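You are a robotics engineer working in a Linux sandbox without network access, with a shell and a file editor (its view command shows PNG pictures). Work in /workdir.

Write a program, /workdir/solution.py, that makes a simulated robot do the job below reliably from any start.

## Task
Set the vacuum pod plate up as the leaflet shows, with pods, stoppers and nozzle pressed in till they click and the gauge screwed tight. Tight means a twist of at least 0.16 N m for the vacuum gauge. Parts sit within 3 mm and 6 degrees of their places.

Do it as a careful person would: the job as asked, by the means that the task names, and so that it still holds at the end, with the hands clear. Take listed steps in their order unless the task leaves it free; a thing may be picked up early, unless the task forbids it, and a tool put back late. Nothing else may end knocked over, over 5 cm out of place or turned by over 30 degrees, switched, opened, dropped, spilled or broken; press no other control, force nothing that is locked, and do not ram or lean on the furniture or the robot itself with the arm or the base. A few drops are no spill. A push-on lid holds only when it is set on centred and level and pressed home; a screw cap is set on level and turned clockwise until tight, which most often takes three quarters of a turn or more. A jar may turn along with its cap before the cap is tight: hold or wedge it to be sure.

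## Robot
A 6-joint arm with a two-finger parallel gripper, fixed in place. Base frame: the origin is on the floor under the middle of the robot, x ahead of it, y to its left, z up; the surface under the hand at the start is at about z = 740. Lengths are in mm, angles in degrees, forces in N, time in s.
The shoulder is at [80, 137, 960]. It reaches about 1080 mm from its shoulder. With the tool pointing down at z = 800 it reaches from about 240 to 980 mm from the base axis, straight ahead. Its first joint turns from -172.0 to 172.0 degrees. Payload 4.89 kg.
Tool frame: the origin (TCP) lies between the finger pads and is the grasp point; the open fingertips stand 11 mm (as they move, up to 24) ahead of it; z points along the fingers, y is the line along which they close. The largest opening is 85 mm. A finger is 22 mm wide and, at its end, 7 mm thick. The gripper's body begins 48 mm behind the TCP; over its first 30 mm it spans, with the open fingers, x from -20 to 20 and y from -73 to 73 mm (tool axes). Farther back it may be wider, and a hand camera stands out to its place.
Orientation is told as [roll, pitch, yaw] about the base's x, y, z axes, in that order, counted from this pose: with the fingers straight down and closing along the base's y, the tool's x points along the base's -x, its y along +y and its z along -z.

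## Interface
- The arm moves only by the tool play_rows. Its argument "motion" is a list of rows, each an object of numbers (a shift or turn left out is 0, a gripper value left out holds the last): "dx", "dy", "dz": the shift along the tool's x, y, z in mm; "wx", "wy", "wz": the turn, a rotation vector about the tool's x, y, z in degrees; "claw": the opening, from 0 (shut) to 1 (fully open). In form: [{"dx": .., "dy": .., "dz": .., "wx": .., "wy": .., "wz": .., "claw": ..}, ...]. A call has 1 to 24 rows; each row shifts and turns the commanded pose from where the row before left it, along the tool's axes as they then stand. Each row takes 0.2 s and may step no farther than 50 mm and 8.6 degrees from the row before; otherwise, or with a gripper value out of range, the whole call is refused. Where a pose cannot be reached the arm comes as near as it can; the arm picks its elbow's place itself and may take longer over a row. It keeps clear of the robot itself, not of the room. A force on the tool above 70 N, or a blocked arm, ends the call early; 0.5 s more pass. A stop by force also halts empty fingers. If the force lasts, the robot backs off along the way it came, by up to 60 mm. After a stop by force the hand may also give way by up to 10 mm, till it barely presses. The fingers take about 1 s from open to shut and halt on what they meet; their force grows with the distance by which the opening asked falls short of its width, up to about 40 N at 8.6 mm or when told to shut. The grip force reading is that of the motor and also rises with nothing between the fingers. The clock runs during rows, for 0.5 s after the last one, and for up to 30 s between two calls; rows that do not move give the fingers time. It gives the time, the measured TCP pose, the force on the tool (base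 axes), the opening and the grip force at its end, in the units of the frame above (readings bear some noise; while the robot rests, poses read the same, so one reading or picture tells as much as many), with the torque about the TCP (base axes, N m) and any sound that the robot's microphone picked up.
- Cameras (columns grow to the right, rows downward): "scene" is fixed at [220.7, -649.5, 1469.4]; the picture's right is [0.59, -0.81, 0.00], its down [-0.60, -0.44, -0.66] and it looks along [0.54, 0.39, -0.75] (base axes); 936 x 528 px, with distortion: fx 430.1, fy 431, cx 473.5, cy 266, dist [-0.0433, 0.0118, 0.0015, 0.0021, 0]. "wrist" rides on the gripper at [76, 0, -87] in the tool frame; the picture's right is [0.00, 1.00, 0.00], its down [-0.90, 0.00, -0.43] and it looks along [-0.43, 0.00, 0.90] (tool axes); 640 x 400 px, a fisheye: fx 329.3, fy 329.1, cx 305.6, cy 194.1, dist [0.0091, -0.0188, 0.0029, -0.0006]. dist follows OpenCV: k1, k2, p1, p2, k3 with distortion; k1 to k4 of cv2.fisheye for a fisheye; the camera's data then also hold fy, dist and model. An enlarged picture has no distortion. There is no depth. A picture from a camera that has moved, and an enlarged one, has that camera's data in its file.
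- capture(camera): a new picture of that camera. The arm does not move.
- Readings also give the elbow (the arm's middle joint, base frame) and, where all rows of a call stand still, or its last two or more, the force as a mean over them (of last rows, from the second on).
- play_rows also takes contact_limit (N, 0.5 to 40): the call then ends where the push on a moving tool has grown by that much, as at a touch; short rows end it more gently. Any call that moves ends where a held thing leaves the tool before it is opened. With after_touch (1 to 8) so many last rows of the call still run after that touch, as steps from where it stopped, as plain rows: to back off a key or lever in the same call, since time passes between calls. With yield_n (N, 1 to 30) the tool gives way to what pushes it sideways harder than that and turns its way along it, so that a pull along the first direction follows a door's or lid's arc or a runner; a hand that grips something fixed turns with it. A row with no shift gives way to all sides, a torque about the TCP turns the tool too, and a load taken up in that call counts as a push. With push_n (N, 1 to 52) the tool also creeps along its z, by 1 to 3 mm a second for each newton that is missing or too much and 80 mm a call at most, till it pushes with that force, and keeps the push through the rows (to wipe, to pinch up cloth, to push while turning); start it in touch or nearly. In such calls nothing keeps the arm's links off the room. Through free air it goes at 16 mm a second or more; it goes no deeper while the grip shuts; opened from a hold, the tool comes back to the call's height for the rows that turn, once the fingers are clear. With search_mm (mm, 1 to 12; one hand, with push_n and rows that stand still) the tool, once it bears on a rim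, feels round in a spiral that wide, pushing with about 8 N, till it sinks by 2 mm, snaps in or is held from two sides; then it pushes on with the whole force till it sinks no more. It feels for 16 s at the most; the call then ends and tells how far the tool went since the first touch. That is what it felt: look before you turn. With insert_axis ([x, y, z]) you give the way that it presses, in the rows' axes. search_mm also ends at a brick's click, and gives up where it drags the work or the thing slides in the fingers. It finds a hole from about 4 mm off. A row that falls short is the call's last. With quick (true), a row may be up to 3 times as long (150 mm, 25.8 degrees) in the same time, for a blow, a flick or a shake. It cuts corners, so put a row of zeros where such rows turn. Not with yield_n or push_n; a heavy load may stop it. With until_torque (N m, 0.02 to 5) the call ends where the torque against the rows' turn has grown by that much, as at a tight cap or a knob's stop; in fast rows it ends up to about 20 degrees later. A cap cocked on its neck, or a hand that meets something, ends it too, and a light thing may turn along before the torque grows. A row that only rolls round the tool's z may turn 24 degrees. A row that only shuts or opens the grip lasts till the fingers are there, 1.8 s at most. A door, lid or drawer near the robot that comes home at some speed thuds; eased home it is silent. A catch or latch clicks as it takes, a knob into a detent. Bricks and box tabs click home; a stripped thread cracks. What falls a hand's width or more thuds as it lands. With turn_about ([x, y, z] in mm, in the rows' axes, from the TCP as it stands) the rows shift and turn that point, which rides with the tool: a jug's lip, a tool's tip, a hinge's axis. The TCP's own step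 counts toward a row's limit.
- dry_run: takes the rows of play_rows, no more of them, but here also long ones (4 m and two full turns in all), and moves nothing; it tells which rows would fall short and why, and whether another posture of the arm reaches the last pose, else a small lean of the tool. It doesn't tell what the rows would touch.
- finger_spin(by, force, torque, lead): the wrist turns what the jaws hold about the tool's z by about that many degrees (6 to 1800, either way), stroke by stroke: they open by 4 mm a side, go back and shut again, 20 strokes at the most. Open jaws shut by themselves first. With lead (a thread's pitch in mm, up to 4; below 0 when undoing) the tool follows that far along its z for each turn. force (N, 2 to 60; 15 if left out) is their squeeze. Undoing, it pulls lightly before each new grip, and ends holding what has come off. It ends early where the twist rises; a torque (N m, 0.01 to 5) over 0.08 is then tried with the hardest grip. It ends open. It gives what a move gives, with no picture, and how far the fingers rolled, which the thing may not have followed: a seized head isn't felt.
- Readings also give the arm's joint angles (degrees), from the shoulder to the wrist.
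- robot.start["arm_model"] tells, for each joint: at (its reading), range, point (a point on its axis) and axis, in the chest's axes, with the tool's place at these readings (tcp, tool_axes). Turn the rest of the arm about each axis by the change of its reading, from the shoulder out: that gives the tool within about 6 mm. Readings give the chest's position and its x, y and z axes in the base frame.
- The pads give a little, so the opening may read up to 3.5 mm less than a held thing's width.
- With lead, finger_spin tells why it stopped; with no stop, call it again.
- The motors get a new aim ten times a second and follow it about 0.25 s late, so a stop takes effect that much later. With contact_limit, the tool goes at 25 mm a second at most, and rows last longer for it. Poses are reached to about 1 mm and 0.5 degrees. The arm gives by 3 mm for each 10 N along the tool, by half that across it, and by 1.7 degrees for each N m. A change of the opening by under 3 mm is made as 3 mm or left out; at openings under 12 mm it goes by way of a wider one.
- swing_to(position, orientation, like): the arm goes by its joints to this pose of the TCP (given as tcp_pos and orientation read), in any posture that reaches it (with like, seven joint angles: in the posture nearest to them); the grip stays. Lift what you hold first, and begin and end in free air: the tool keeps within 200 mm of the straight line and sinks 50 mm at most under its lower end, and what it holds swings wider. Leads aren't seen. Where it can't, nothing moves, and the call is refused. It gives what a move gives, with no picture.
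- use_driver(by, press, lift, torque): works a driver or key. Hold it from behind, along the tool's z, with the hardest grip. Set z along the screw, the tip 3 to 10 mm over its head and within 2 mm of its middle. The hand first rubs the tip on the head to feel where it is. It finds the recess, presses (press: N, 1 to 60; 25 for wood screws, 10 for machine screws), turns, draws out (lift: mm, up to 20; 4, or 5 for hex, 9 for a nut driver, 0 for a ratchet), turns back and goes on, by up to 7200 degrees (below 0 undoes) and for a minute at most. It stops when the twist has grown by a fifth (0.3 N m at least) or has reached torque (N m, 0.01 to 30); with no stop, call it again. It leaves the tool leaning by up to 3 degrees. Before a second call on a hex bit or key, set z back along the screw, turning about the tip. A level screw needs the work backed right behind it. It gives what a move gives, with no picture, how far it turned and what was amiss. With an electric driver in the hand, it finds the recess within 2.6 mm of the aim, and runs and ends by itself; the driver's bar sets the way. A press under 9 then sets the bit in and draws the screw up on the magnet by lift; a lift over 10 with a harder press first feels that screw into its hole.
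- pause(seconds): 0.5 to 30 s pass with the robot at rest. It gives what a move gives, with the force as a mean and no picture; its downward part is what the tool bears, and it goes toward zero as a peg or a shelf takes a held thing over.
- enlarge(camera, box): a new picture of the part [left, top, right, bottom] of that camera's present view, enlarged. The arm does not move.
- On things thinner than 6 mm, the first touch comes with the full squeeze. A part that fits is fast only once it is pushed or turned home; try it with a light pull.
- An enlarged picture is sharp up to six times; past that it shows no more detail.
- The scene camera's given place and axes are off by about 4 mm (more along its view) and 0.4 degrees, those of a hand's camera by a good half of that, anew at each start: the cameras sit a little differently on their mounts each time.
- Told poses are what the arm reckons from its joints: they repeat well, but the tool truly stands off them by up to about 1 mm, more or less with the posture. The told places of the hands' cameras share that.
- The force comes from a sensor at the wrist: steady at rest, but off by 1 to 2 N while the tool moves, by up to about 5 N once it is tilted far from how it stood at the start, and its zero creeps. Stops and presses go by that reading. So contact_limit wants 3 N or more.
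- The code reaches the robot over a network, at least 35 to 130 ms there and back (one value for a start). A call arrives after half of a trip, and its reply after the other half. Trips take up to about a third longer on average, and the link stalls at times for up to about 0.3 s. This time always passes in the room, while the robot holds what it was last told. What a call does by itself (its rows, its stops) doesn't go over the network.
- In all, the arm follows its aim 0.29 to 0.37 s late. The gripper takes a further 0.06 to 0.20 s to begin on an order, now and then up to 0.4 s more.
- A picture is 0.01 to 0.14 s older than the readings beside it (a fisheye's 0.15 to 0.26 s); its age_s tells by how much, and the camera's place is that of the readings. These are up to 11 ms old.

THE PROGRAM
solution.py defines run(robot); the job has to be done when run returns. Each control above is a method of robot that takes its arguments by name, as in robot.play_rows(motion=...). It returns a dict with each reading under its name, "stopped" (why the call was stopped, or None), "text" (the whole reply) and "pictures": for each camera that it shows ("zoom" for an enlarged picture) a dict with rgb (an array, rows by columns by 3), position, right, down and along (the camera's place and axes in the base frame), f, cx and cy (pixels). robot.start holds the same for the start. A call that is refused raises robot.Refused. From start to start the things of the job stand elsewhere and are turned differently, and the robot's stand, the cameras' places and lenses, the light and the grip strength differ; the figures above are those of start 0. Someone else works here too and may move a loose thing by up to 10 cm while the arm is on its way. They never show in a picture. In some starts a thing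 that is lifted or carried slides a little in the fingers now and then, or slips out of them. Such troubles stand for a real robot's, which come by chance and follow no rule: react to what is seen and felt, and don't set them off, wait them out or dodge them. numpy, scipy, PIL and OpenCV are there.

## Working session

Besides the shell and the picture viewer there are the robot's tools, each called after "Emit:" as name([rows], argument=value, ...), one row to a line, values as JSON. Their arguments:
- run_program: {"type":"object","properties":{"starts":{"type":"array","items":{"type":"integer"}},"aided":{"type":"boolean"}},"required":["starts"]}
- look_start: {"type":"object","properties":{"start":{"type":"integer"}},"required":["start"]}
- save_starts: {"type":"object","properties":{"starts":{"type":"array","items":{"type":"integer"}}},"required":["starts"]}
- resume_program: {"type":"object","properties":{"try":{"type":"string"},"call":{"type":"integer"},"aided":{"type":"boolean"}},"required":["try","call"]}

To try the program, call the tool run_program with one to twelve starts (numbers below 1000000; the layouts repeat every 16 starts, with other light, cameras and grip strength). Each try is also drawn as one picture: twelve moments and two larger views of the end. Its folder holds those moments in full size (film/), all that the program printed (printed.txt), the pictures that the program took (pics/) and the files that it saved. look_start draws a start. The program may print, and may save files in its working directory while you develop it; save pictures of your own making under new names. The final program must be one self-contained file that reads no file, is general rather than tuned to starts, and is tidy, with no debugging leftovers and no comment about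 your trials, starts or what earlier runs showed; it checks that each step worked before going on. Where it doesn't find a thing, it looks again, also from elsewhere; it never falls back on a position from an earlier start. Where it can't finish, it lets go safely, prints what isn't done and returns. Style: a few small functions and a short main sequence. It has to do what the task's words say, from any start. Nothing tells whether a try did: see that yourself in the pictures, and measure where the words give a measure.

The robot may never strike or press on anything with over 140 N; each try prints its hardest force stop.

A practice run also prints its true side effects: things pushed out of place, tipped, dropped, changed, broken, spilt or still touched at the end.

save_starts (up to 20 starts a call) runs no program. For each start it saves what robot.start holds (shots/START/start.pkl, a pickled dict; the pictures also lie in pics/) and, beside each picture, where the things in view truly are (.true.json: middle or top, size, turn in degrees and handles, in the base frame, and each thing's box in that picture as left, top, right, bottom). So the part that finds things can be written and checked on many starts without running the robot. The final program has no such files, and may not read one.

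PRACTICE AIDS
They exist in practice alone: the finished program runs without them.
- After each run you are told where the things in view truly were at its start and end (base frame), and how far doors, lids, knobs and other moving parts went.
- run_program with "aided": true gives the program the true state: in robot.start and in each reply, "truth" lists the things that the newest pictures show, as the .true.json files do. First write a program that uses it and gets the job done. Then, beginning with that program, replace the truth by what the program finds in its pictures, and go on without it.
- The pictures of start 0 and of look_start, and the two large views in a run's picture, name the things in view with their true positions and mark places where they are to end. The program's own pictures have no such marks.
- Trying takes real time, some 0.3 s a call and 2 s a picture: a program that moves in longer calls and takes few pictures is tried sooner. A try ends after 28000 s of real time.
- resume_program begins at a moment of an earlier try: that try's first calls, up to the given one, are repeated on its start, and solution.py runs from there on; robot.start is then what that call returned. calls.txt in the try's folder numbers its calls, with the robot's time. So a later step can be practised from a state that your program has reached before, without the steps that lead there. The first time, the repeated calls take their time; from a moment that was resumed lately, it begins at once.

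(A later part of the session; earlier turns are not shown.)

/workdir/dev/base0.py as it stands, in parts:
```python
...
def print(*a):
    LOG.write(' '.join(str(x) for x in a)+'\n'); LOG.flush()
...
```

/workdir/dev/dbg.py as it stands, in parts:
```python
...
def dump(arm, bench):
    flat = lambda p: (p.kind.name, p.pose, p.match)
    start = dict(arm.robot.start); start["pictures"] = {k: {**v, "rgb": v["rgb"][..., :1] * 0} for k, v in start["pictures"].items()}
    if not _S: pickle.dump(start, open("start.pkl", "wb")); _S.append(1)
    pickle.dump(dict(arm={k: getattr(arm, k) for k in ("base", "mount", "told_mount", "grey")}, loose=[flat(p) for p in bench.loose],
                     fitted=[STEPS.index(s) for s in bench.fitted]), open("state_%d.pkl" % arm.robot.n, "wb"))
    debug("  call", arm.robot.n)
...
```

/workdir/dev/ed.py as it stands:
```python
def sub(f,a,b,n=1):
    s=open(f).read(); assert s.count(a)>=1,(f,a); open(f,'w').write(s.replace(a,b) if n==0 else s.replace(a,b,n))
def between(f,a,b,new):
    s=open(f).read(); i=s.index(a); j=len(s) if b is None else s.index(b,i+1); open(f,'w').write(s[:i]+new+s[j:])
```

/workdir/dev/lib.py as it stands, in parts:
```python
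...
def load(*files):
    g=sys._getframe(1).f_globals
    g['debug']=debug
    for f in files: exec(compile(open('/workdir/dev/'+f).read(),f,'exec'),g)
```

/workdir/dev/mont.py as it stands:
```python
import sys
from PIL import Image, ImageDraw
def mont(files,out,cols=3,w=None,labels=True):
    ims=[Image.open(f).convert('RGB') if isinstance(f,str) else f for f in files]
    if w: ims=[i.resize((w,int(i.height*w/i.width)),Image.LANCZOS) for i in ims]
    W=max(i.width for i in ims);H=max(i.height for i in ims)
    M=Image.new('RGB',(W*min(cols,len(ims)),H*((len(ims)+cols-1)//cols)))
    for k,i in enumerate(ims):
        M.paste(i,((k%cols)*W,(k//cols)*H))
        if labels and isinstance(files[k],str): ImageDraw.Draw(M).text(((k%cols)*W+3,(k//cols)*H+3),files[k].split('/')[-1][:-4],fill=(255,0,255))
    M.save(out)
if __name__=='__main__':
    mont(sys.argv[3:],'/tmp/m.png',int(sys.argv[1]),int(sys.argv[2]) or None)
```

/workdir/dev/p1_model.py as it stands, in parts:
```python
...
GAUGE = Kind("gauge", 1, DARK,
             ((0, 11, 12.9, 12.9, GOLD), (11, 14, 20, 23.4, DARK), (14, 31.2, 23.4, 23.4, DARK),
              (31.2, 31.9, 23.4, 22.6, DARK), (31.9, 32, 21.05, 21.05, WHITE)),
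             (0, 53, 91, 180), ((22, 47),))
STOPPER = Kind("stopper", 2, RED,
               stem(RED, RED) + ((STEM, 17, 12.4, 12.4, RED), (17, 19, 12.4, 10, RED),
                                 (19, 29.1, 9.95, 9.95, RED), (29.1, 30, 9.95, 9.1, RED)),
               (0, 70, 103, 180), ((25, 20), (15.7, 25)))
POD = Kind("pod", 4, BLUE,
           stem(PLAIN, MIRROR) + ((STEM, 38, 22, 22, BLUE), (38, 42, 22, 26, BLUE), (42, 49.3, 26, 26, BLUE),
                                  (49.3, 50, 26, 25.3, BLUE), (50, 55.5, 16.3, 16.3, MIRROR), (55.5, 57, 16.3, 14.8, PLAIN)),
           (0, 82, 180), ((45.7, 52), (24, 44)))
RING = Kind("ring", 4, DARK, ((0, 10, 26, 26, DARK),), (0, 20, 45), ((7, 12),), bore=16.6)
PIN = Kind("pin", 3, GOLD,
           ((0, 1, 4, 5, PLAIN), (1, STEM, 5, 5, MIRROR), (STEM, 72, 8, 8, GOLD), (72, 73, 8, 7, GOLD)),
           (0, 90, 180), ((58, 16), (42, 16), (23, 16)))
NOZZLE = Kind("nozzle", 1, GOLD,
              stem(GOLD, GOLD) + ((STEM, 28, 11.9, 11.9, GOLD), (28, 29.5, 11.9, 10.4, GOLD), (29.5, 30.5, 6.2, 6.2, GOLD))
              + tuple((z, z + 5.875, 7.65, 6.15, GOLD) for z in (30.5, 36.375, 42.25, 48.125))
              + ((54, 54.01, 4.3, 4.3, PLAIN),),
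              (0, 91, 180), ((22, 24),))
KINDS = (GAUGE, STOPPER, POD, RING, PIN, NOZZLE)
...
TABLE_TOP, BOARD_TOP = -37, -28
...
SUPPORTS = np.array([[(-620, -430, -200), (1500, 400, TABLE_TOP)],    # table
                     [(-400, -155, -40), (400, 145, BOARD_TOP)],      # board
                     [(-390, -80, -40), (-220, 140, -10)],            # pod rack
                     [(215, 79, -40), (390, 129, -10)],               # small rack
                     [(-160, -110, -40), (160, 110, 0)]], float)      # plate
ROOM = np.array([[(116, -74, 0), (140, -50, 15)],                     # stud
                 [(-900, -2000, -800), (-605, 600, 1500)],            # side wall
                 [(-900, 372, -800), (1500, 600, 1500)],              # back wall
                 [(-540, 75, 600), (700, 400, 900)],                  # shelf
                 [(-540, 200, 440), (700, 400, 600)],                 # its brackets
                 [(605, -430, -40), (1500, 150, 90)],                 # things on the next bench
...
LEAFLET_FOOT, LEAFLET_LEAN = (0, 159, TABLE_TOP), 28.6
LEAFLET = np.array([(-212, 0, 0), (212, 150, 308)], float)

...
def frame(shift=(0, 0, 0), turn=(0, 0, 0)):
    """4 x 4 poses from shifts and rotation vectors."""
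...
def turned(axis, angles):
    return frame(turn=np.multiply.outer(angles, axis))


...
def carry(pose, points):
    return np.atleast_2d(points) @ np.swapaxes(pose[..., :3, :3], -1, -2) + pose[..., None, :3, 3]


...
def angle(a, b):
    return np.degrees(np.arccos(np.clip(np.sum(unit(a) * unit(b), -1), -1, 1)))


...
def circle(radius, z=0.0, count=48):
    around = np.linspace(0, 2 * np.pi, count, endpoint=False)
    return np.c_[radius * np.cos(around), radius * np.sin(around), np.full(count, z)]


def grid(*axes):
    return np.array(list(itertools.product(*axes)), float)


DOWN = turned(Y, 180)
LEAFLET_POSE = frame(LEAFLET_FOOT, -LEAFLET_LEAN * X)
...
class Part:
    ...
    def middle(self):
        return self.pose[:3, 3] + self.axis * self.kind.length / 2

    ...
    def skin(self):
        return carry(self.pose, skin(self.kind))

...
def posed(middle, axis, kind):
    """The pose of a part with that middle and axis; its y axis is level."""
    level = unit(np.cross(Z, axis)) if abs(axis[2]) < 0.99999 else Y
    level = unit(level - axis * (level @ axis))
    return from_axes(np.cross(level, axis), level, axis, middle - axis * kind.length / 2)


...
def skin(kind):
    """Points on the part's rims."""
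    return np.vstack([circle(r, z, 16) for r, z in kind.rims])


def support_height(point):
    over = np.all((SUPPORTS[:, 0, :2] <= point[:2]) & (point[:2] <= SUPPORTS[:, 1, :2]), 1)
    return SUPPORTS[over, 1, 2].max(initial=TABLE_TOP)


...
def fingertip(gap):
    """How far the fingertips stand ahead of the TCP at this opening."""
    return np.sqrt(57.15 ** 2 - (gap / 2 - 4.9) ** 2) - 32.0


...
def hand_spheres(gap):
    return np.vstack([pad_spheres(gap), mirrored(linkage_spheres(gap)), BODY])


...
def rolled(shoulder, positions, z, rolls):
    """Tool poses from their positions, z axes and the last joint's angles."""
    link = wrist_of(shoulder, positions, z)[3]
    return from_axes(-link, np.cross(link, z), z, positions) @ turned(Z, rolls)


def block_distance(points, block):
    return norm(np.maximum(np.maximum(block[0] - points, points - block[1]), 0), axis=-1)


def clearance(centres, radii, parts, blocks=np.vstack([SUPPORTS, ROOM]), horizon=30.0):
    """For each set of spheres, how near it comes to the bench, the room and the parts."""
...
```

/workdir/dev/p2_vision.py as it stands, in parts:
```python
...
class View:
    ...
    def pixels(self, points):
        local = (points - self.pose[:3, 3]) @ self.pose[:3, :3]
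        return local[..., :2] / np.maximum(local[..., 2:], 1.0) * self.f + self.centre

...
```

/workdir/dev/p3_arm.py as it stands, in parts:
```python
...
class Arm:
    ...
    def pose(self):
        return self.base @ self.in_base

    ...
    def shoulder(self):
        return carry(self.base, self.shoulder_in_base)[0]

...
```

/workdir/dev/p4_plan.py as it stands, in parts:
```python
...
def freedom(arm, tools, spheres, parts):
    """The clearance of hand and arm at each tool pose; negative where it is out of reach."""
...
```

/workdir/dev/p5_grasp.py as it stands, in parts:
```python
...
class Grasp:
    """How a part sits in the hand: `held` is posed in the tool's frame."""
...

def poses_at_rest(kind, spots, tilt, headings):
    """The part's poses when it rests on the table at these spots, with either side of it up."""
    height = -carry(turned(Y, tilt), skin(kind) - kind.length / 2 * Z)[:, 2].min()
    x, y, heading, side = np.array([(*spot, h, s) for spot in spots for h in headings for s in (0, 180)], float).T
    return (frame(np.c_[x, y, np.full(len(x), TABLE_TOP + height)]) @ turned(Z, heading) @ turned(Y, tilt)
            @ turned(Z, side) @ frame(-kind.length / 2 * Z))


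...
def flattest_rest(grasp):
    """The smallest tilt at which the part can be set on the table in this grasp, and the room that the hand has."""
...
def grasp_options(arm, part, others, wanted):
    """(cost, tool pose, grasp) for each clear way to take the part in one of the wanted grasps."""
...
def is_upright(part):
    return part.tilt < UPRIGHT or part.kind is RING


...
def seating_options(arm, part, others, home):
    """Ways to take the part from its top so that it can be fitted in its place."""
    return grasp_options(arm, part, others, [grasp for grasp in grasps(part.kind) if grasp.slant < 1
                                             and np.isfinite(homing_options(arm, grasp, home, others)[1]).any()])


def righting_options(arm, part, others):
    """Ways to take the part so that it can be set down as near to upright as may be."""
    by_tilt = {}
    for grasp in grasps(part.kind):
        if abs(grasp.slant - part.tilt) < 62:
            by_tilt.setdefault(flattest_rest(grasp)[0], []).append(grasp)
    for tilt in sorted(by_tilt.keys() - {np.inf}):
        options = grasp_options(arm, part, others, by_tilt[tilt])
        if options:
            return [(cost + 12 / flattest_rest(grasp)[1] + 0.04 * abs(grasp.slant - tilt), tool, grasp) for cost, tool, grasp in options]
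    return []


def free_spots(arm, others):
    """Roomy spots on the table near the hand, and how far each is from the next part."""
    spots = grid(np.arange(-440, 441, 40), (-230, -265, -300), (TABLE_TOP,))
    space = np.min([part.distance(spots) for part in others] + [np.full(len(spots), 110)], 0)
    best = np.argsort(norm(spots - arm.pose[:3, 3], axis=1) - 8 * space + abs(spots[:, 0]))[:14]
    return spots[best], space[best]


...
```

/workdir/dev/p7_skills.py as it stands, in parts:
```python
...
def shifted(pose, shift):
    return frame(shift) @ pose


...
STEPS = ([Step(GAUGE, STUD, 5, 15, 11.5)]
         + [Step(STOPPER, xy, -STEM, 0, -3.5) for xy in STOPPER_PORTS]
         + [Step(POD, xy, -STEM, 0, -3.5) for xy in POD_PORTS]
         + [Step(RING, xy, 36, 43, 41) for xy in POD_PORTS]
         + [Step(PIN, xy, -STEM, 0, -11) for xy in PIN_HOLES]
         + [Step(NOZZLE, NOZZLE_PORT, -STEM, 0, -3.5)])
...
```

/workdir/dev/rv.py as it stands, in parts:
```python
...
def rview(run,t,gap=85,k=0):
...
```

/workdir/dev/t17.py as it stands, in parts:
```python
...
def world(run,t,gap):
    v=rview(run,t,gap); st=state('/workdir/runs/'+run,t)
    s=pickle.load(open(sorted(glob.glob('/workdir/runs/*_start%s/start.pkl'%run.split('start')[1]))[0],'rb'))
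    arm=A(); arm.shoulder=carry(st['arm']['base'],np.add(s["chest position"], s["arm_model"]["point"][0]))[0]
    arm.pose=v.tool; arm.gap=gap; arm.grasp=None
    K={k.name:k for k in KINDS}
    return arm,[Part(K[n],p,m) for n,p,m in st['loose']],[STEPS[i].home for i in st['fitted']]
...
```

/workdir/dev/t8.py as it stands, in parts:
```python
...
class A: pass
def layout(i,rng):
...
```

View /tmp/m.png

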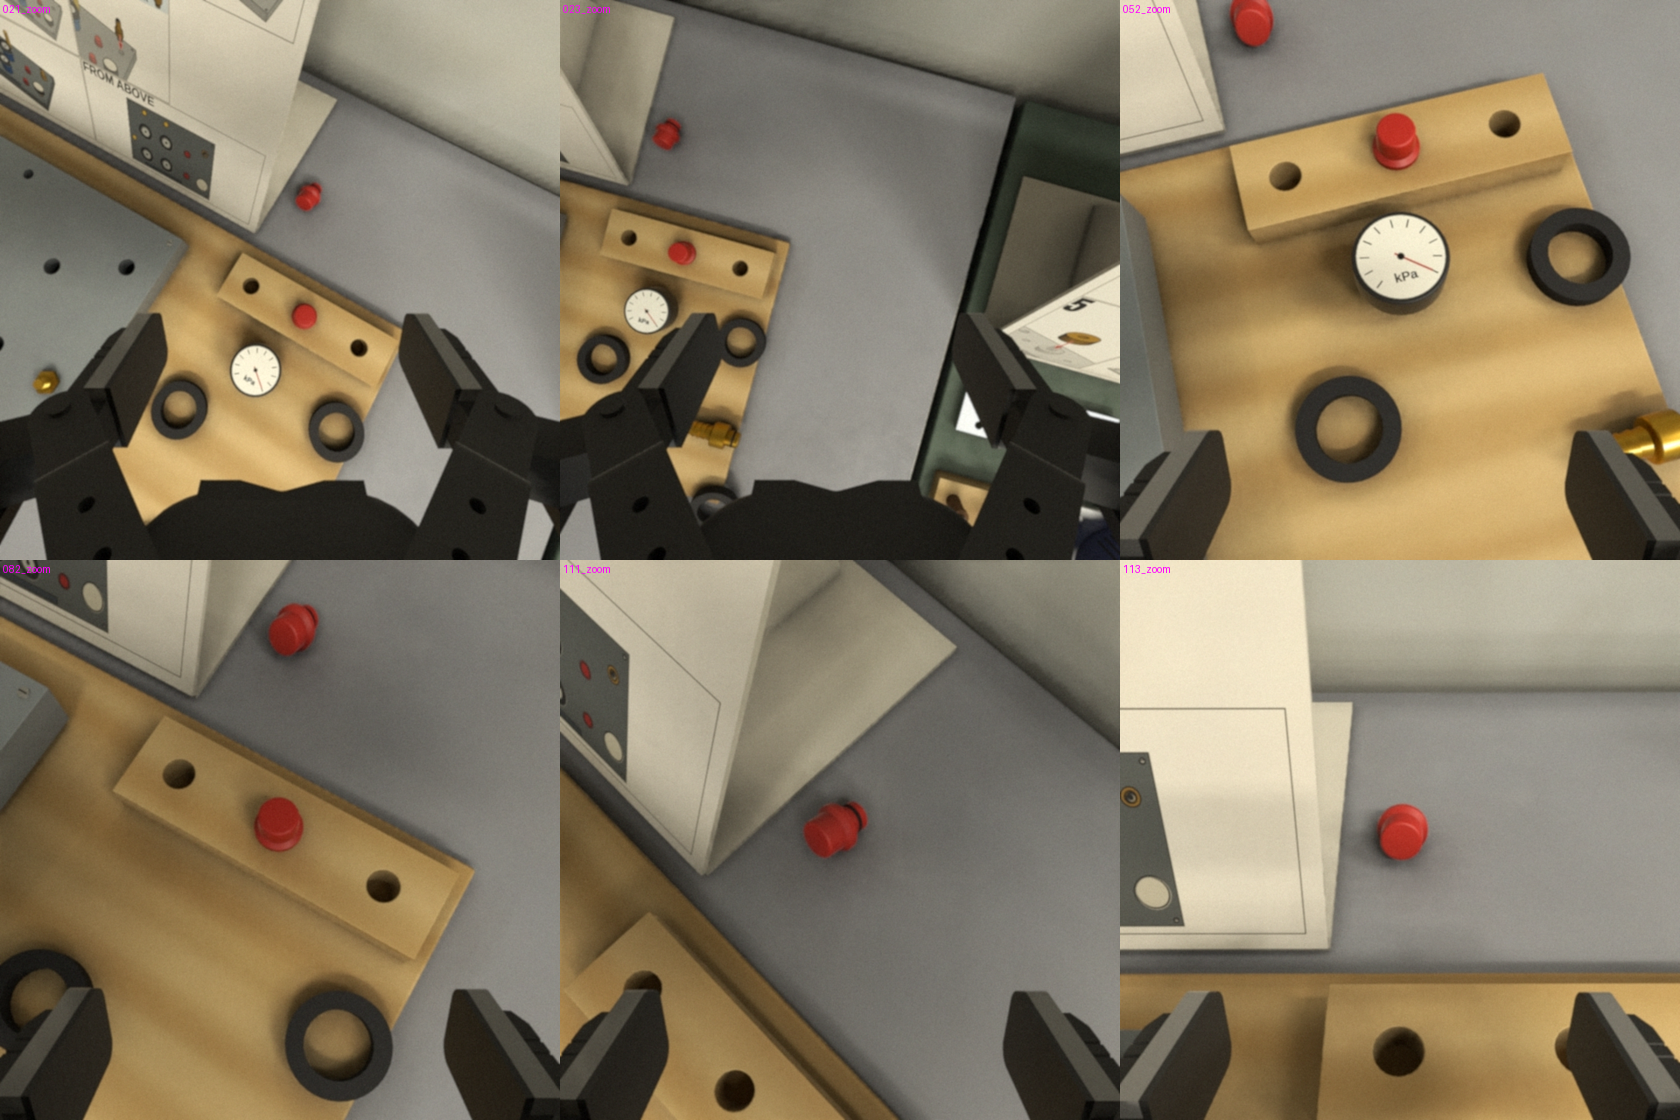

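```bash
cd /workdir/dev; cat > t23.py <<'E'
from t8 import *
rng=np.random.default_rng(0)
for i in range(16):
    arm,parts=layout(i,rng)
    print(i,arm.shoulder.round(),[(p.kind.name,*p.middle.round().astype(int).tolist(),round(p.tilt)) for p in parts if support_height(p.middle)==TABLE_TOP or p.middle[1]>140])
E
python3 t23.py; cat t14.py
```

```text
from t8 import *
load('p6_bench.py','p7_skills.py')
import t8
def cases(kind,n,seed=0):
    rng=np.random.default_rng(seed); last=max(i for i,s in enumerate(STEPS) if s.kind is kind)
    fitted=[s.home for s in STEPS[:last]]; out=[]
    while len(out)<n:
        tilt={GAUGE:[0,53,91,180],STOPPER:[70,103,180],POD:[82,180],RING:[0],PIN:[90],NOZZLE:[91]}[kind]; tilt=rng.choice(tilt)
        axis=(turned(Z,rng.uniform(0,360))@turned(Y,tilt))[:3,2]
        h=-carry(posed(np.zeros(3),axis,kind),skin(kind))[:,2].min()
        p=Part(kind,posed(np.array([rng.uniform(-150,150),rng.uniform(-100,100),h]),axis,kind))
        pts=carry(p.pose,np.vstack([circle(np.interp(z,(z0,z1),(r0,r1)),z,16) for z0,z1,r0,r1,_ in kind.shape for z in np.linspace(z0,z1,int((z1-z0)/4)+2)]))
        if all(f.distance(pts).min()>0.05 for f in fitted) and norm(pts[:,:2]-STUD,axis=1).min()>12: out.append(p)
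    return fitted,out,STEPS[last].home
if __name__=='__main__':
    arm,_=layout(0,np.random.default_rng(0))
    for kind in (STOPPER,POD,RING,PIN,NOZZLE):
        fitted,ps,home=cases(kind,40); t0=time.time(); bad=[]
        for p in ps:
            o=(seating_options(arm,p,fitted,home) if is_upright(p) else []) or righting_options(arm,p,fitted)
            if not o: bad.append('(%d,%d t%d)'%(*p.middle[:2],p.tilt))
        print(kind.name,len(bad),'/',len(ps),*bad,'%.1fs'%((time.time()-t0)/len(ps)),flush=True)Traceback (most recent call last):
  File "/workdir/dev/t23.py", line 1, in <module>
    from t8 import *
  File "/workdir/dev/t8.py", line 2, in <module>
    load('p1_model.py','p2_vision.py','p2b_parts.py','p3_arm.py','p4_plan.py','p5_grasp.py','off.py')
    ~~~~^^^^^^^^^^^^^^^^^^^^^^^^^^^^^^^^^^^^^^^^^^^^^^^^^^^^^^^^^^^^^^^^^^^^^^^^^^^^^^^^^^^^^^^^^^^^^
  File "/workdir/dev/lib.py", line 8, in load
    for f in files: exec(compile(open('/workdir/dev/'+f).read(),f,'exec'),g)
                    ~~~~^^^^^^^^^^^^^^^^^^^^^^^^^^^^^^^^^^^^^^^^^^^^^^^^^^^^
  File "off.py", line 4, in <module>
    DATA={s:pickle.load(open(f'/workdir/runs/008_start{s}/data.pkl','rb')) for s in (0,5,8,9)}
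                        ~~~~^^^^^^^^^^^^^^^^^^^^^^^^^^^^^^^^^^^^^^^^^^^^^
FileNotFoundError: [Errno 2] No such file or directory: '/workdir/runs/008_start0/data.pkl'
```

```bash
cd /workdir/dev; cat off.py; cat lib.py; sed -i 's/^DATA=.*/DATA={}/' off.py; python3 t23.py
```

```text
# offline helpers
from mont import mont
from PIL import Image
DATA={s:pickle.load(open(f'/workdir/runs/008_start{s}/data.pkl','rb')) for s in (0,5,8,9)}
def getview(s,i):
    D=DATA[s]; d=D['data'][i]
    return View(d,d['pose'],D['grey'],[np.c_[carry(d['tool'],p[:,:3]),p[:,3]] for p in hand_pieces(d['gap'])])
def img(v): return np.clip(v.rgb*125,0,255).astype(np.uint8).copy()
def draw(im,lab,col):
    e=cv2.morphologyEx(lab.astype(np.uint8),cv2.MORPH_GRADIENT,np.ones((2,2)))>0
    im[e]=col
NAMES={'seal ring':RING,'stop pin':PIN,'vacuum pod':POD,'port stopper':STOPPER,'hose nozzle':NOZZLE,'vacuum gauge':GAUGE}
def truthpart(t,base):
    a=np.radians(t['yaw']-90); ti=np.radians(t['tilt']); k=NAMES[t['name']]
    ax=base[:3,:3]@np.array([np.cos(a)*np.sin(ti),np.sin(a)*np.sin(ti),np.cos(ti)])
    return Part(k,posed(carry(base,t['centre'])[0],ax,k))
import pickle,sys,time
import numpy as np
np.set_printoptions(suppress=True, precision=2, linewidth=200)
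def debug(*a): print(*a)
def load(*files):
    g=sys._getframe(1).f_globals
    g['debug']=debug
    for f in files: exec(compile(open('/workdir/dev/'+f).read(),f,'exec'),g)
0 [ -60. -560.  183.] [('ring', 255, -161, -23, 0), ('ring', 402, -65, -23, 0), ('pod', -487, 27, -9, 180), ('pod', -4, -187, -13, 82), ('pod', -313, 176, -13, 82), ('stopper', 353, -164, -22, 0)]
1 [ -60. -560.  183.] [('nozzle', 504, 146, -25, 91)]
2 [ -10. -560.  183.] [('ring', 155, -165, -23, 0), ('ring', 399, -163, -23, 0), ('stopper', 286, 191, -22, 180)]
3 [-160. -660.  183.] [('ring', 205, -161, -23, 0), ('ring', 309, -162, -23, 0), ('ring', 406, -83, -23, 0), ('pod', -432, 117, -13, 82), ('pod', -274, -164, -9, 0)]
4 [ -60. -560.  183.] [('ring', 407, -70, -23, 0), ('pod', -312, 178, -13, 82), ('stopper', 334, 225, -24, 103)]
5 [-118. -678.  183.] [('ring', 406, -77, -23, 0), ('pod', -485, -5, -9, 180), ('pod', -425, 169, -13, 82), ('pod', -410, -131, -9, 0), ('stopper', 126, -170, -25, 72)]
6 [ -10. -660.  183.] [('ring', 398, -156, -23, 0), ('pod', -484, 23, -9, 180), ('stopper', 483, 110, -25, 70), ('nozzle', 249, 229, -25, 91)]
7 [  40. -560.  183.] [('pod', -292, -164, -9, 0), ('stopper', 390, 143, -13, 0)]
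8 [-160. -560.  183.] [('ring', 189, -158, -23, 0), ('ring', 309, -159, -23, 0), ('pod', -436, 53, -13, 82), ('stopper', 314, 154, -22, 0), ('gauge', 65, -180, -17, 53)]
9 [ -60. -560.  183.] [('ring', -41, -157, -23, 0), ('pod', -494, 124, -9, 180), ('nozzle', 264, 221, -25, 91), ('gauge', 100, -188, -14, 91)]
10 [ -60. -660.  183.] [('ring', 404, -15, -23, 0), ('ring', 112, -161, -23, 0), ('pod', -395, 178, -13, 82), ('stopper', 309, 169, -24, 103), ('nozzle', 389, 205, -25, 91)]
11 [ -10. -560.  183.] [('ring', 174, -158, -23, 0), ('pod', -492, 9, -9, 180), ('pod', -261, 177, -13, 82), ('stopper', 432, 91, -25, 69)]
12 [  40. -560.  183.] [('pod', -423, 171, -13, 82), ('pod', -543, 43, -13, 82), ('pod', -271, 178, -13, 82), ('stopper', 294, 154, -22, 0)]
13 [-160. -610.  183.] [('ring', 103, -164, -23, 0), ('pod', -309, -183, -13, 82), ('pod', -262, 178, -13, 82), ('nozzle', 306, 239, -25, 91)]
14 [-110. -610.  183.] [('ring', 397, -158, -23, 0), ('pod', -500, 108, -9, 180), ('stopper', 242, 224, -25, 70)]
15 [-110. -610.  183.] [('pod', -491, 118, -9, 180), ('nozzle', 286, 250, -25, 91)]
```

```bash
cd /workdir/dev; cat > t24.py <<'E'
from rv import *
def box(v,im,pose,b,col):
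    c=carry(pose,grid(*np.array(b,float).T))
    for i in range(8):
        for k in (1,2,4):
            if not i&k:
                pts=np.linspace(c[i],c[i|k],40); loc=(pts-v.eye)@v.pose[:3,2]; px=v.pixels(pts[loc>20])
                if len(px)>1: cv2.polylines(im,[np.int32(np.clip(px,-2000,2000)*16)],False,col,1,cv2.LINE_AA,4)
ims=[]
for t in (27.8,30.8,272.4,275.4,283.1,295.9):
    v=rview('018_start30',t); im=np.clip(v.rgb*125,0,255).astype(np.uint8).copy()
    box(v,im,LEAFLET_POSE,[(-210,0,0),(210,5,308)],(255,0,255))
    box(v,im,frame(),[(-210,159,-37),(210,345,-34)],(0,255,0))
    ims.append(Image.fromarray(im))
mont(ims,'/tmp/m.png',3,560)
E
python3 t24.py
```

```text
(no output)
```

View /tmp/m.png

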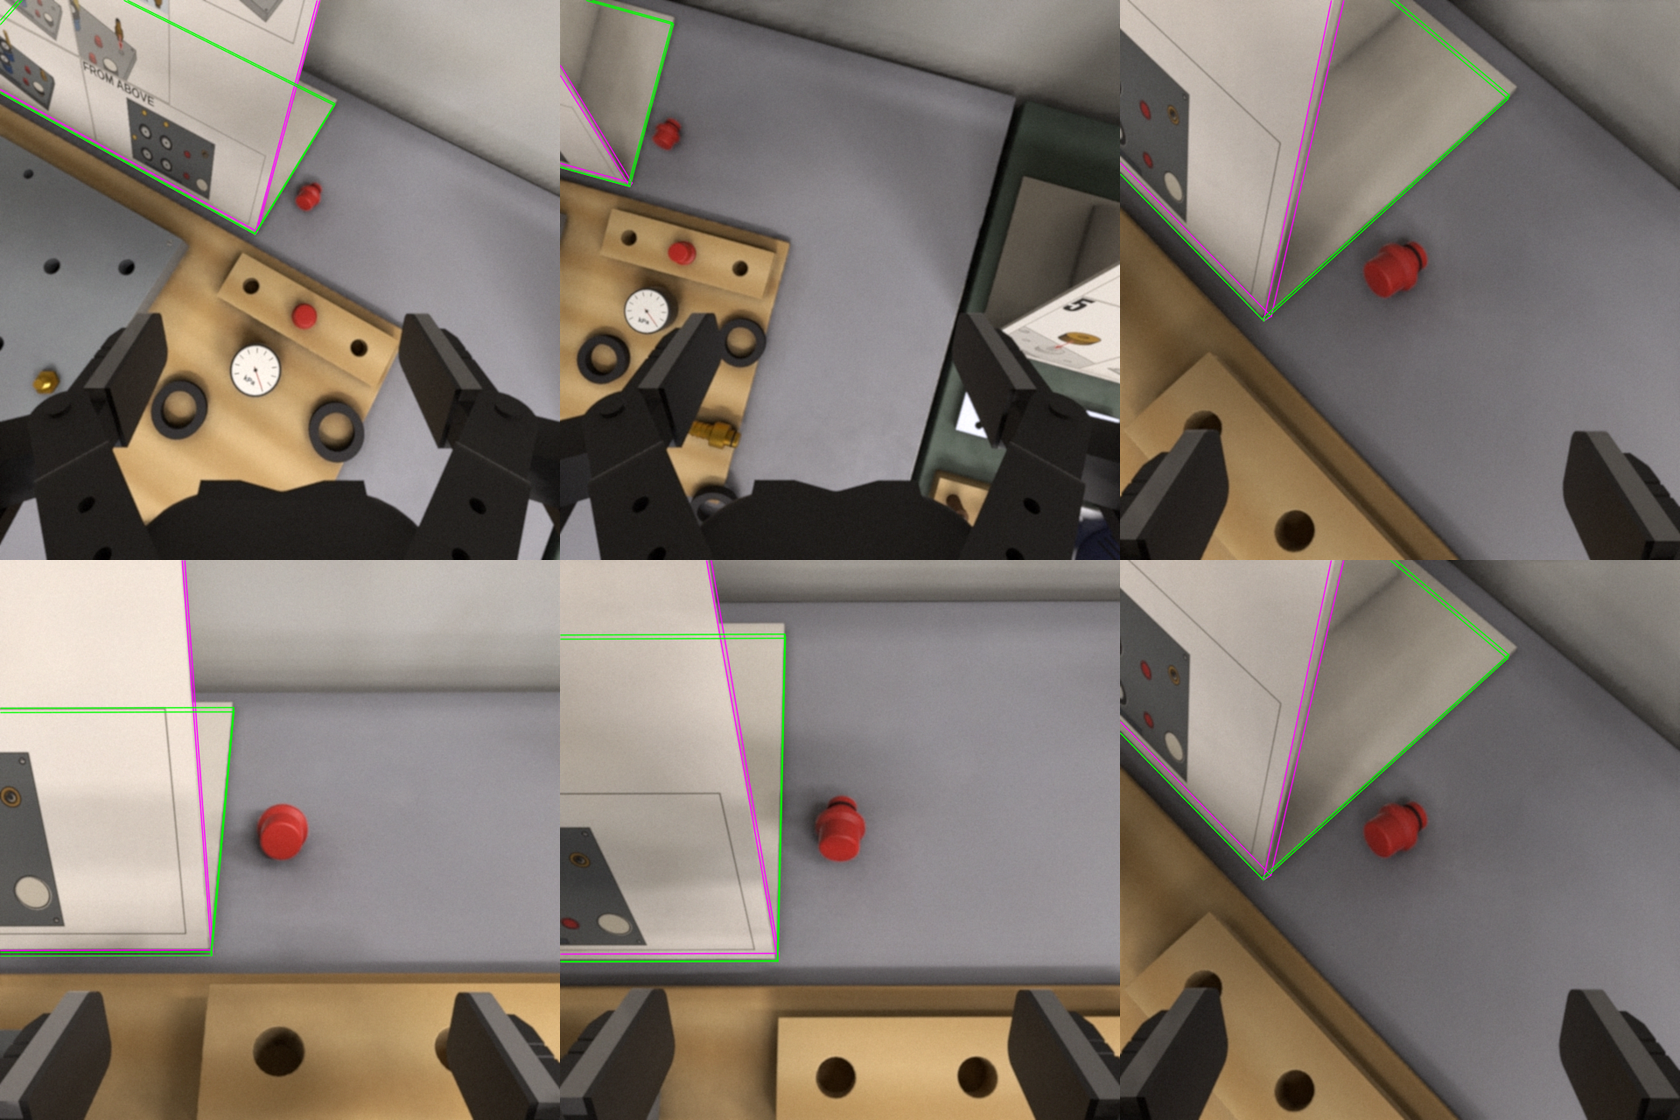

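```bash
cd /workdir/dev; mkdir -p bak2; cp p*.py bak2/; python3 - <<'E'
from ed import *
sub('p1_model.py','''                 [(-900, -2000, -800)''','''                 [(-211, 159, -40), (211, 353, -34)],                 # leaflet's foot
                 [(-150, 280, -40), (150, 353, 170)],                 # its prop
                 [(-900, -2000, -800)''')
sub('p1_model.py','LEAFLET = np.array([(-212, 0, 0), (212, 150, 308)], float)','LEAFLET = np.array([(-211, 0, 0), (211, 6, 308)], float)')
E
cat > t25.py <<'E'
from t8 import *
load('p6_bench.py','p7_skills.py')
def dense(kind): return np.vstack([circle(np.interp(z,(z0,z1),(r0,r1)),z,16) for z0,z1,r0,r1,_ in kind.shape for z in np.linspace(z0,z1,int((z1-z0)/4)+2)])
def cases(kind,n,region,seed=0):
    rng=np.random.default_rng(seed); out=[]
    while len(out)<n:
        tilt=rng.choice({GAUGE:[0,53,91,180],STOPPER:[0,70,103,180],POD:[82,180,0],RING:[0],PIN:[90],NOZZLE:[91]}[kind])
        axis=(turned(Z,rng.uniform(0,360))@turned(Y,tilt))[:3,2]
        h=-carry(posed(np.zeros(3),axis,kind),skin(kind))[:,2].min()
        xy=rng.uniform(*region); p=Part(kind,posed(np.array([*xy,h+support_height(xy)+.01]),axis,kind))
        pts=carry(p.pose,dense(kind))
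        if min(block_distance(pts,b).min() for b in np.vstack([SUPPORTS,ROOM]))>0 and block_distance(carry(inv(LEAFLET_POSE),pts),LEAFLET).min()>0:
            arm=A(); arm.shoulder=np.array([rng.choice([-160,-110,-60,-10,40]),rng.choice([-560,-560,-610,-660]),183.])
            arm.pose=rolled(arm.shoulder,np.array([0,-100,150.]),-Z,0.); arm.gap=85; arm.grasp=None
            out.append((arm,p))
    return out
R={'right':((222,150),(290,270)),'left':((-300,150),(-225,270)),'farright':((290,130),(520,280)),'strip':((-200,110),(200,160)),'all':((-560,-260),(540,150))}
def unreachable(kind,n,region,seed=0):
    home=[s for s in STEPS if s.kind is kind][0].home
    return [(arm,p) for arm,p in cases(kind,n,R[region],seed) if not ((seating_options(arm,p,[],home) if is_upright(p) else []) or righting_options(arm,p,[]))]
if __name__=='__main__':
    out={}
    for region in sys.argv[1:]:
      for kind in (STOPPER,NOZZLE,POD,GAUGE,RING,PIN):
        bad=unreachable(kind,40,region); out[region,kind.name]=[(a.shoulder,p.pose) for a,p in bad]
        print(region,kind.name,len(bad),'/40',*['(%d,%d t%d)'%(*p.middle[:2],p.tilt) for a,p in bad[:8]],flush=True)
    pickle.dump(out,open('/tmp/bad_%s.pkl'%sys.argv[1],'wb'))
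E
nproc; for r in right left farright strip all; do (OMP_NUM_THREADS=1 timeout 550 python3 t25.py $r > /tmp/o_$r.txt 2>&1 &) ; done; sleep 150; cat /tmp/o_*.txt
```

```text
2
all stopper 1 /40 (-75,131 t103)
all nozzle 1 /40 (-75,131 t91)
all pod 0 /40
all gauge 0 /40
all ring 0 /40
farright stopper 3 /40 (515,232 t180) (494,253 t70) (462,259 t103)
farright nozzle 0 /40
farright pod 1 /40 (515,232 t0)
farright gauge 1 /40 (515,232 t180)
left stopper 5 /40 (-231,222 t103) (-230,202 t103) (-239,260 t70) (-238,225 t70) (-276,171 t70)
left nozzle 5 /40 (-225,267 t91) (-230,202 t91) (-230,266 t91) (-239,260 t91) (-233,247 t91)
left pod 1 /40 (-233,177 t82)
left gauge 0 /40
left ring 2 /40 (-244,235 t0) (-245,261 t0)
right stopper 1 /40 (228,219 t103)
right nozzle 5 /40 (258,262 t91) (233,253 t91) (250,238 t91) (223,240 t91) (238,256 t91)
right pod 3 /40 (224,248 t0) (240,234 t82) (228,267 t180)
right gauge 2 /40 (228,219 t91) (243,182 t52)
right ring 4 /40 (258,262 t0) (250,224 t0) (255,267 t0) (240,253 t0)
strip stopper 5 /40 (-150,143 t70) (-64,129 t70) (24,122 t70) (-9,131 t70) (-19,129 t103)
strip nozzle 6 /40 (127,141 t91) (129,130 t91) (-47,131 t91) (110,125 t91) (-29,129 t91) (196,123 t91)
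strip pod 0 /40
strip gauge 1 /40 (109,135 t52)
strip ring 0 /40
```

```bash
cd /workdir/dev; cat /tmp/o_*.txt | grep pin; cat > t26.py <<'E'
from t25 import *
import t14
@lru_cache(None)
def askew(kind):
    found=[]; pts=dense(kind)
    for skew,slant,depth,z in grid((-70,-50,-30,30,50,70),np.arange(0,181,15),(5.5,8),(0.5,) if kind is not PIN else (.25,.5,.75)):
      for side in (1,-1):
        pose=turned(Y,180+side*slant)@turned(X,skew)@frame(-kind.length*z*Z)
        p=carry(pose,pts); p=p[(abs(p[:,0])<11)&(p[:,2]<depth-2)]
        lo,hi=p[:,1].min(),p[:,1].max(); width=round(hi-lo)
        if width<70: found.append(Grasp(Part(kind,frame((0,-(lo+hi)/2,fingertip(width)-depth))@pose),width,abs(skew)/10))
    return found
def poke_options(arm,part,others):
    out=[]
    floor=support_height(part.middle)
    sp=hand_spheres(0)
    yaw,lean,roll=grid(np.arange(0,360,45),(0,20,38),np.arange(0,360,30)).T
    ori=turned(Z,yaw)@turned(Y,lean)@turned(Z,roll)@DOWN@frame(-fingertip(0)*Z)
    ori=ori[(lean>0)|(yaw==0)]
    low=(carry(ori,sp[:,:3])[...,2]-sp[:,3]).min(1)
    for h in np.arange(0,360,20):
        d=turned(Z,h)[:3,0]
        ext=((part.middle-part.skin)@d).max()
        for far in (30,55):
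            moved=Part(part.kind,shifted(part.pose,far*d))
            pts=np.vstack([carry(shifted(part.pose,s*d+Z),dense(part.kind)) for s in np.linspace(5,far,4)])
            if clearance(pts[None],np.zeros(len(pts)),others)[0]<-.5 or support_height(moved.middle)!=floor: continue
            if not righting_options(arm,moved,others): continue
            best=-99
            for back in (10,15):
                start=frame(np.c_[np.tile(part.middle[:2]-d[:2]*(ext+back),(len(ori),1)),floor+3-low])@ori
                room=freedom(arm,start,sp,others+[part])
                for T in (frame(d*(far+back-7)/2)@start,frame(d*(far+back-7))@start): room=np.minimum(room,freedom(arm,T,sp,others))
                room=np.minimum(room,freedom(arm,start@frame(-40*Z),sp,others+[part]))
                best=max(best,room.max())
            if best>1: return [(h,far,round(best,1))]
    return out
K={k.name:k for k in KINDS}
def mk(sh):
    arm=A(); arm.shoulder=sh; arm.pose=rolled(arm.shoulder,np.array([0,-100,150.]),-Z,0.); arm.gap=85; arm.grasp=None; return arm
def test(label,L):
    r=[]
    for arm,p,others in L:
        t0=time.time()
        o=[x for x in grasp_options(arm,p,others,askew(p.kind)) if abs(x[1][2,1])<.25] if p.kind is not RING else []
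        t1=time.time(); q=poke_options(arm,p,others)
        r.append('(%d,%d t%d a%d p%d %.0f/%.0fs)'%(*p.middle[:2],p.tilt,len(o),len(q),t1-t0,time.time()-t1))
    print(label,*r,flush=True)
if sys.argv[1]=='plate':
    arm,_=layout(0,np.random.default_rng(0))
    for kind in (NOZZLE,PIN,POD,RING):
        fitted,ps,home=t14.cases(kind,30)
        test(kind.name,[(arm,p,fitted) for p in [Part(kind,p.pose) for p in ps] if not righting_options(arm,p,fitted)]) if 0 else None
else:
  for f in sys.argv[1:]:
    for (region,name),L in pickle.load(open('/tmp/bad_%s.pkl'%f,'rb')).items():
        if L: test(region+' '+name,[(mk(sh),Part(K[name],pose),[]) for sh,pose in L])
E
sed -i '/^import t14/d' t26.py
(OMP_NUM_THREADS=1 timeout 550 python3 t26.py right strip all > /tmp/q1.txt 2>&1 &); OMP_NUM_THREADS=1 timeout 500 python3 t26.py left farright > /tmp/q2.txt 2>&1; sleep 45; cat /tmp/q1.txt /tmp/q2.txt
```

```text
all pin 0 /40
Traceback (most recent call last):
  File "/workdir/dev/t26.py", line 55, in <module>
    for (region,name),L in pickle.load(open('/tmp/bad_%s.pkl'%f,'rb')).items():
                                       ~~~~^^^^^^^^^^^^^^^^^^^^^^^^^^
FileNotFoundError: [Errno 2] No such file or directory: '/tmp/bad_right.pkl'
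Traceback (most recent call last):
  File "/workdir/dev/t26.py", line 55, in <module>
    for (region,name),L in pickle.load(open('/tmp/bad_%s.pkl'%f,'rb')).items():
                                       ~~~~^^^^^^^^^^^^^^^^^^^^^^^^^^
FileNotFoundError: [Errno 2] No such file or directory: '/tmp/bad_left.pkl'
```

```bash
cd /workdir/dev; ps aux | grep t25 | head; ls /tmp/bad_*; tail -n 2 /tmp/o_*.txt
```

```text
agent    16875  0.0  0.0   4320  2624 ?        S    21:46   0:00 grep t25
/tmp/bad_all.pkl
/tmp/bad_farright.pkl
/tmp/bad_left.pkl
/tmp/bad_right.pkl
/tmp/bad_strip.pkl
==> /tmp/o_all.txt <==
all ring 0 /40
all pin 0 /40

==> /tmp/o_farright.txt <==
farright ring 16 /40 (477,266 t0) (415,270 t0) (488,211 t0) (503,196 t0) (387,223 t0) (470,192 t0) (504,147 t0) (512,132 t0)
farright pin 7 /40 (477,266 t89) (494,270 t89) (387,223 t89) (512,132 t89) (510,152 t89) (402,276 t89) (502,242 t89)

==> /tmp/o_left.txt <==
left ring 2 /40 (-244,235 t0) (-245,261 t0)
left pin 4 /40 (-229,193 t89) (-230,181 t89) (-279,253 t89) (-233,247 t89)

==> /tmp/o_right.txt <==
right ring 4 /40 (258,262 t0) (250,224 t0) (255,267 t0) (240,253 t0)
right pin 8 /40 (258,262 t89) (280,154 t89) (250,224 t89) (285,157 t89) (255,267 t89) (240,253 t89) (234,255 t89) (243,235 t89)

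==> /tmp/o_strip.txt <==
strip ring 0 /40
strip pin 13 /40 (-75,134 t89) (0,131 t89) (103,135 t89) (110,125 t89) (-73,119 t89) (112,134 t89) (-28,131 t89) (190,115 t89)
```

```bash
cd /workdir/dev; (OMP_NUM_THREADS=1 timeout 560 python3 t26.py right strip all > /tmp/q1.txt 2>&1 &); OMP_NUM_THREADS=1 timeout 400 python3 t26.py left > /tmp/q2.txt 2>&1; sleep 100; cat /tmp/q1.txt /tmp/q2.txt
```

```text
right stopper (228,219 t103 a19 p0 0/7s)
right nozzle (258,262 t91 a1 p1 0/1s) (233,253 t91 a0 p0 0/7s) (250,238 t91 a15 p1 0/0s) (223,240 t91 a0 p0 0/8s) (238,256 t91 a4 p1 0/2s)
right pod (224,248 t0 a0 p1 0/4s) (240,234 t82 a36 p1 0/3s) (228,267 t180 a0 p1 0/3s)
right gauge (228,219 t91 a17 p0 0/8s) (243,182 t52 a133 p1 0/9s)
right ring (258,262 t0 a0 p0 0/0s) (250,224 t0 a0 p0 0/1s) (255,267 t0 a0 p0 0/1s) (240,253 t0 a0 p1 0/1s)
right pin (258,262 t89 a0 p0 1/15s) (280,154 t89 a0 p0 1/12s) (250,224 t89 a0 p1 1/8s) (285,157 t89 a0 p0 1/12s) (255,267 t89 a0 p0 1/13s) (240,253 t89 a0 p1 1/0s) (234,255 t89 a0 p0 1/13s) (243,235 t89 a0 p1 1/0s)
strip stopper (-150,143 t70 a114 p1 0/1s) (-64,129 t70 a17 p0 0/3s) (24,122 t70 a2 p0 0/3s) (-9,131 t70 a28 p0 0/3s) (-19,129 t103 a15 p0 0/3s)
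strip nozzle (127,141 t91 a40 p1 0/0s) (129,130 t91 a19 p1 0/0s) (-47,131 t91 a20 p0 0/3s) (110,125 t91 a0 p1 0/0s) (-29,129 t91 a9 p0 0/3s) (196,123 t91 a53 p1 0/3s)
strip gauge (109,135 t52 a65 p0 0/3s)
left stopper (-231,222 t103 a23 p1 0/3s) (-230,202 t103 a64 p1 1/2s) (-239,260 t70 a14 p1 0/2s) (-238,225 t70 a6 p1 0/2s) (-276,171 t70 a111 p1 1/1s)
left nozzle (-225,267 t91 a3 p1 0/3s) (-230,202 t91 a9 p1 0/2s) (-230,266 t91 a6 p1 0/2s) (-239,260 t91 a11 p1 0/2s) (-233,247 t91 a6 p1 0/3s)
left pod (-233,177 t82 a35 p1 1/13s)
left ring (-244,235 t0 a0 p1 0/0s) (-245,261 t0 a0 p1 0/0s)
left pin (-229,193 t89 a0 p0 1/20s) (-230,181 t89 a0 p1 1/12s) (-279,253 t89 a0 p1 1/4s) (-233,247 t89 a0 p1 1/6s)
```

```bash
cd /workdir/dev; python3 - <<'E'
from ed import *
sub('p5_grasp.py','''def poses_at_rest(kind''','''@lru_cache(None)
def askew_grasps(kind):
    """Grasps from corner to corner, for a part that the fingers cannot get at squarely."""
    surface = np.vstack([circle(*rim) for z0, z1, r0, r1, _ in kind.shape for rim in np.linspace((r0, z0), (r1, z1), 12)])
    found = []
    for skew, slant, depth in grid((-70, -50, -30, 30, 50, 70), np.arange(-165, 181, 15), (5.5, 8)):
        pose = turned(Y, slant) @ turned(X, skew) @ frame(-kind.length / 2 * Z)
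        x, y, z = carry(pose, surface).T
        between = y[(abs(x) < 11) & (z < depth - 2)]
        width = round(np.ptp(between))
        if width < 70 and kind is not RING:
            held = Part(kind, frame((0, width / 2 - between.max(), fingertip(width) - depth)) @ pose)
            found.append(Grasp(held, width, abs(skew) / 10 + 8 - depth))
    return found


def poses_at_rest(kind''')
between('p5_grasp.py','def righting_options(','def free_spots(','''def righting_options(arm, part, others):
    """Ways to take the part so that it can be set down as near to upright as may be."""
    tilts = part.kind.tilts
    for pool, rests in [(grasps, [tilt]) for tilt in tilts] + [(askew_grasps, tilts)]:
        wanted = [grasp for grasp in pool(part.kind) if abs(grasp.slant - part.tilt) < 62 and flattest_rest(grasp)[0] in rests]
        options = [(cost + 12 / flattest_rest(grasp)[1] + 0.04 * abs(grasp.slant - flattest_rest(grasp)[0]), tool, grasp)
                   for cost, tool, grasp in grasp_options(arm, part, others, wanted)]
        if options:
            return options
    return []


''')
E
cat ed.py; sed -n '/^def righting_options/,/^def resting/p' p5_grasp.py
cat > t22.py <<'E'
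from t17 import *
arm,loose,fitted=world('018_start30',275.4,85)
p=[p for p in loose if p.kind is STOPPER][0]; others=[q for q in loose+fitted if q is not p]
t0=time.time(); o=righting_options(arm,p,others); print(len(o),time.time()-t0)
for c,t,g in sorted(o,key=lambda x:x[0])[:10]: print(round(c,1),t[:3,2],t[:3,1],g.width,round(g.slant),g.cost,flattest_rest(g),angle(g.held.axis,Y).round())
E
python3 t22.py; grep -n "call" ../runs/018_start30/log.txt | head -5
```

```text
def sub(f,a,b,n=1):
    s=open(f).read(); assert s.count(a)>=1,(f,a); open(f,'w').write(s.replace(a,b) if n==0 else s.replace(a,b,n))
def between(f,a,b,new):
    s=open(f).read(); i=s.index(a); j=len(s) if b is None else s.index(b,i+1); open(f,'w').write(s[:i]+new+s[j:])
def righting_options(arm, part, others):
    """Ways to take the part so that it can be set down as near to upright as may be."""
    tilts = part.kind.tilts
    for pool, rests in [(grasps, [tilt]) for tilt in tilts] + [(askew_grasps, tilts)]:
        wanted = [grasp for grasp in pool(part.kind) if abs(grasp.slant - part.tilt) < 62 and flattest_rest(grasp)[0] in rests]
        options = [(cost + 12 / flattest_rest(grasp)[1] + 0.04 * abs(grasp.slant - flattest_rest(grasp)[0]), tool, grasp)
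                   for cost, tool, grasp in grasp_options(arm, part, others, wanted)]
        if options:
            return options
    return []


def free_spots(arm, others):
    """Roomy spots on the table near the hand, and how far each is from the next part."""
    spots = grid(np.arange(-440, 441, 40), (-230, -265, -300), (TABLE_TOP,))
    space = np.min([part.distance(spots) for part in others] + [np.full(len(spots), 110)], 0)
    best = np.argsort(norm(spots - arm.pose[:3, 3], axis=1) - 8 * space + abs(spots[:, 0]))[:14]
    return spots[best], space[best]


def resting_options(arm, grasp, others):
0 1.024503231048584
17:  80.8   call 35
31: 232.5   call 61
44: 270.0   call 87
49: 275.4   call 91
55: 286.6   call 97
```

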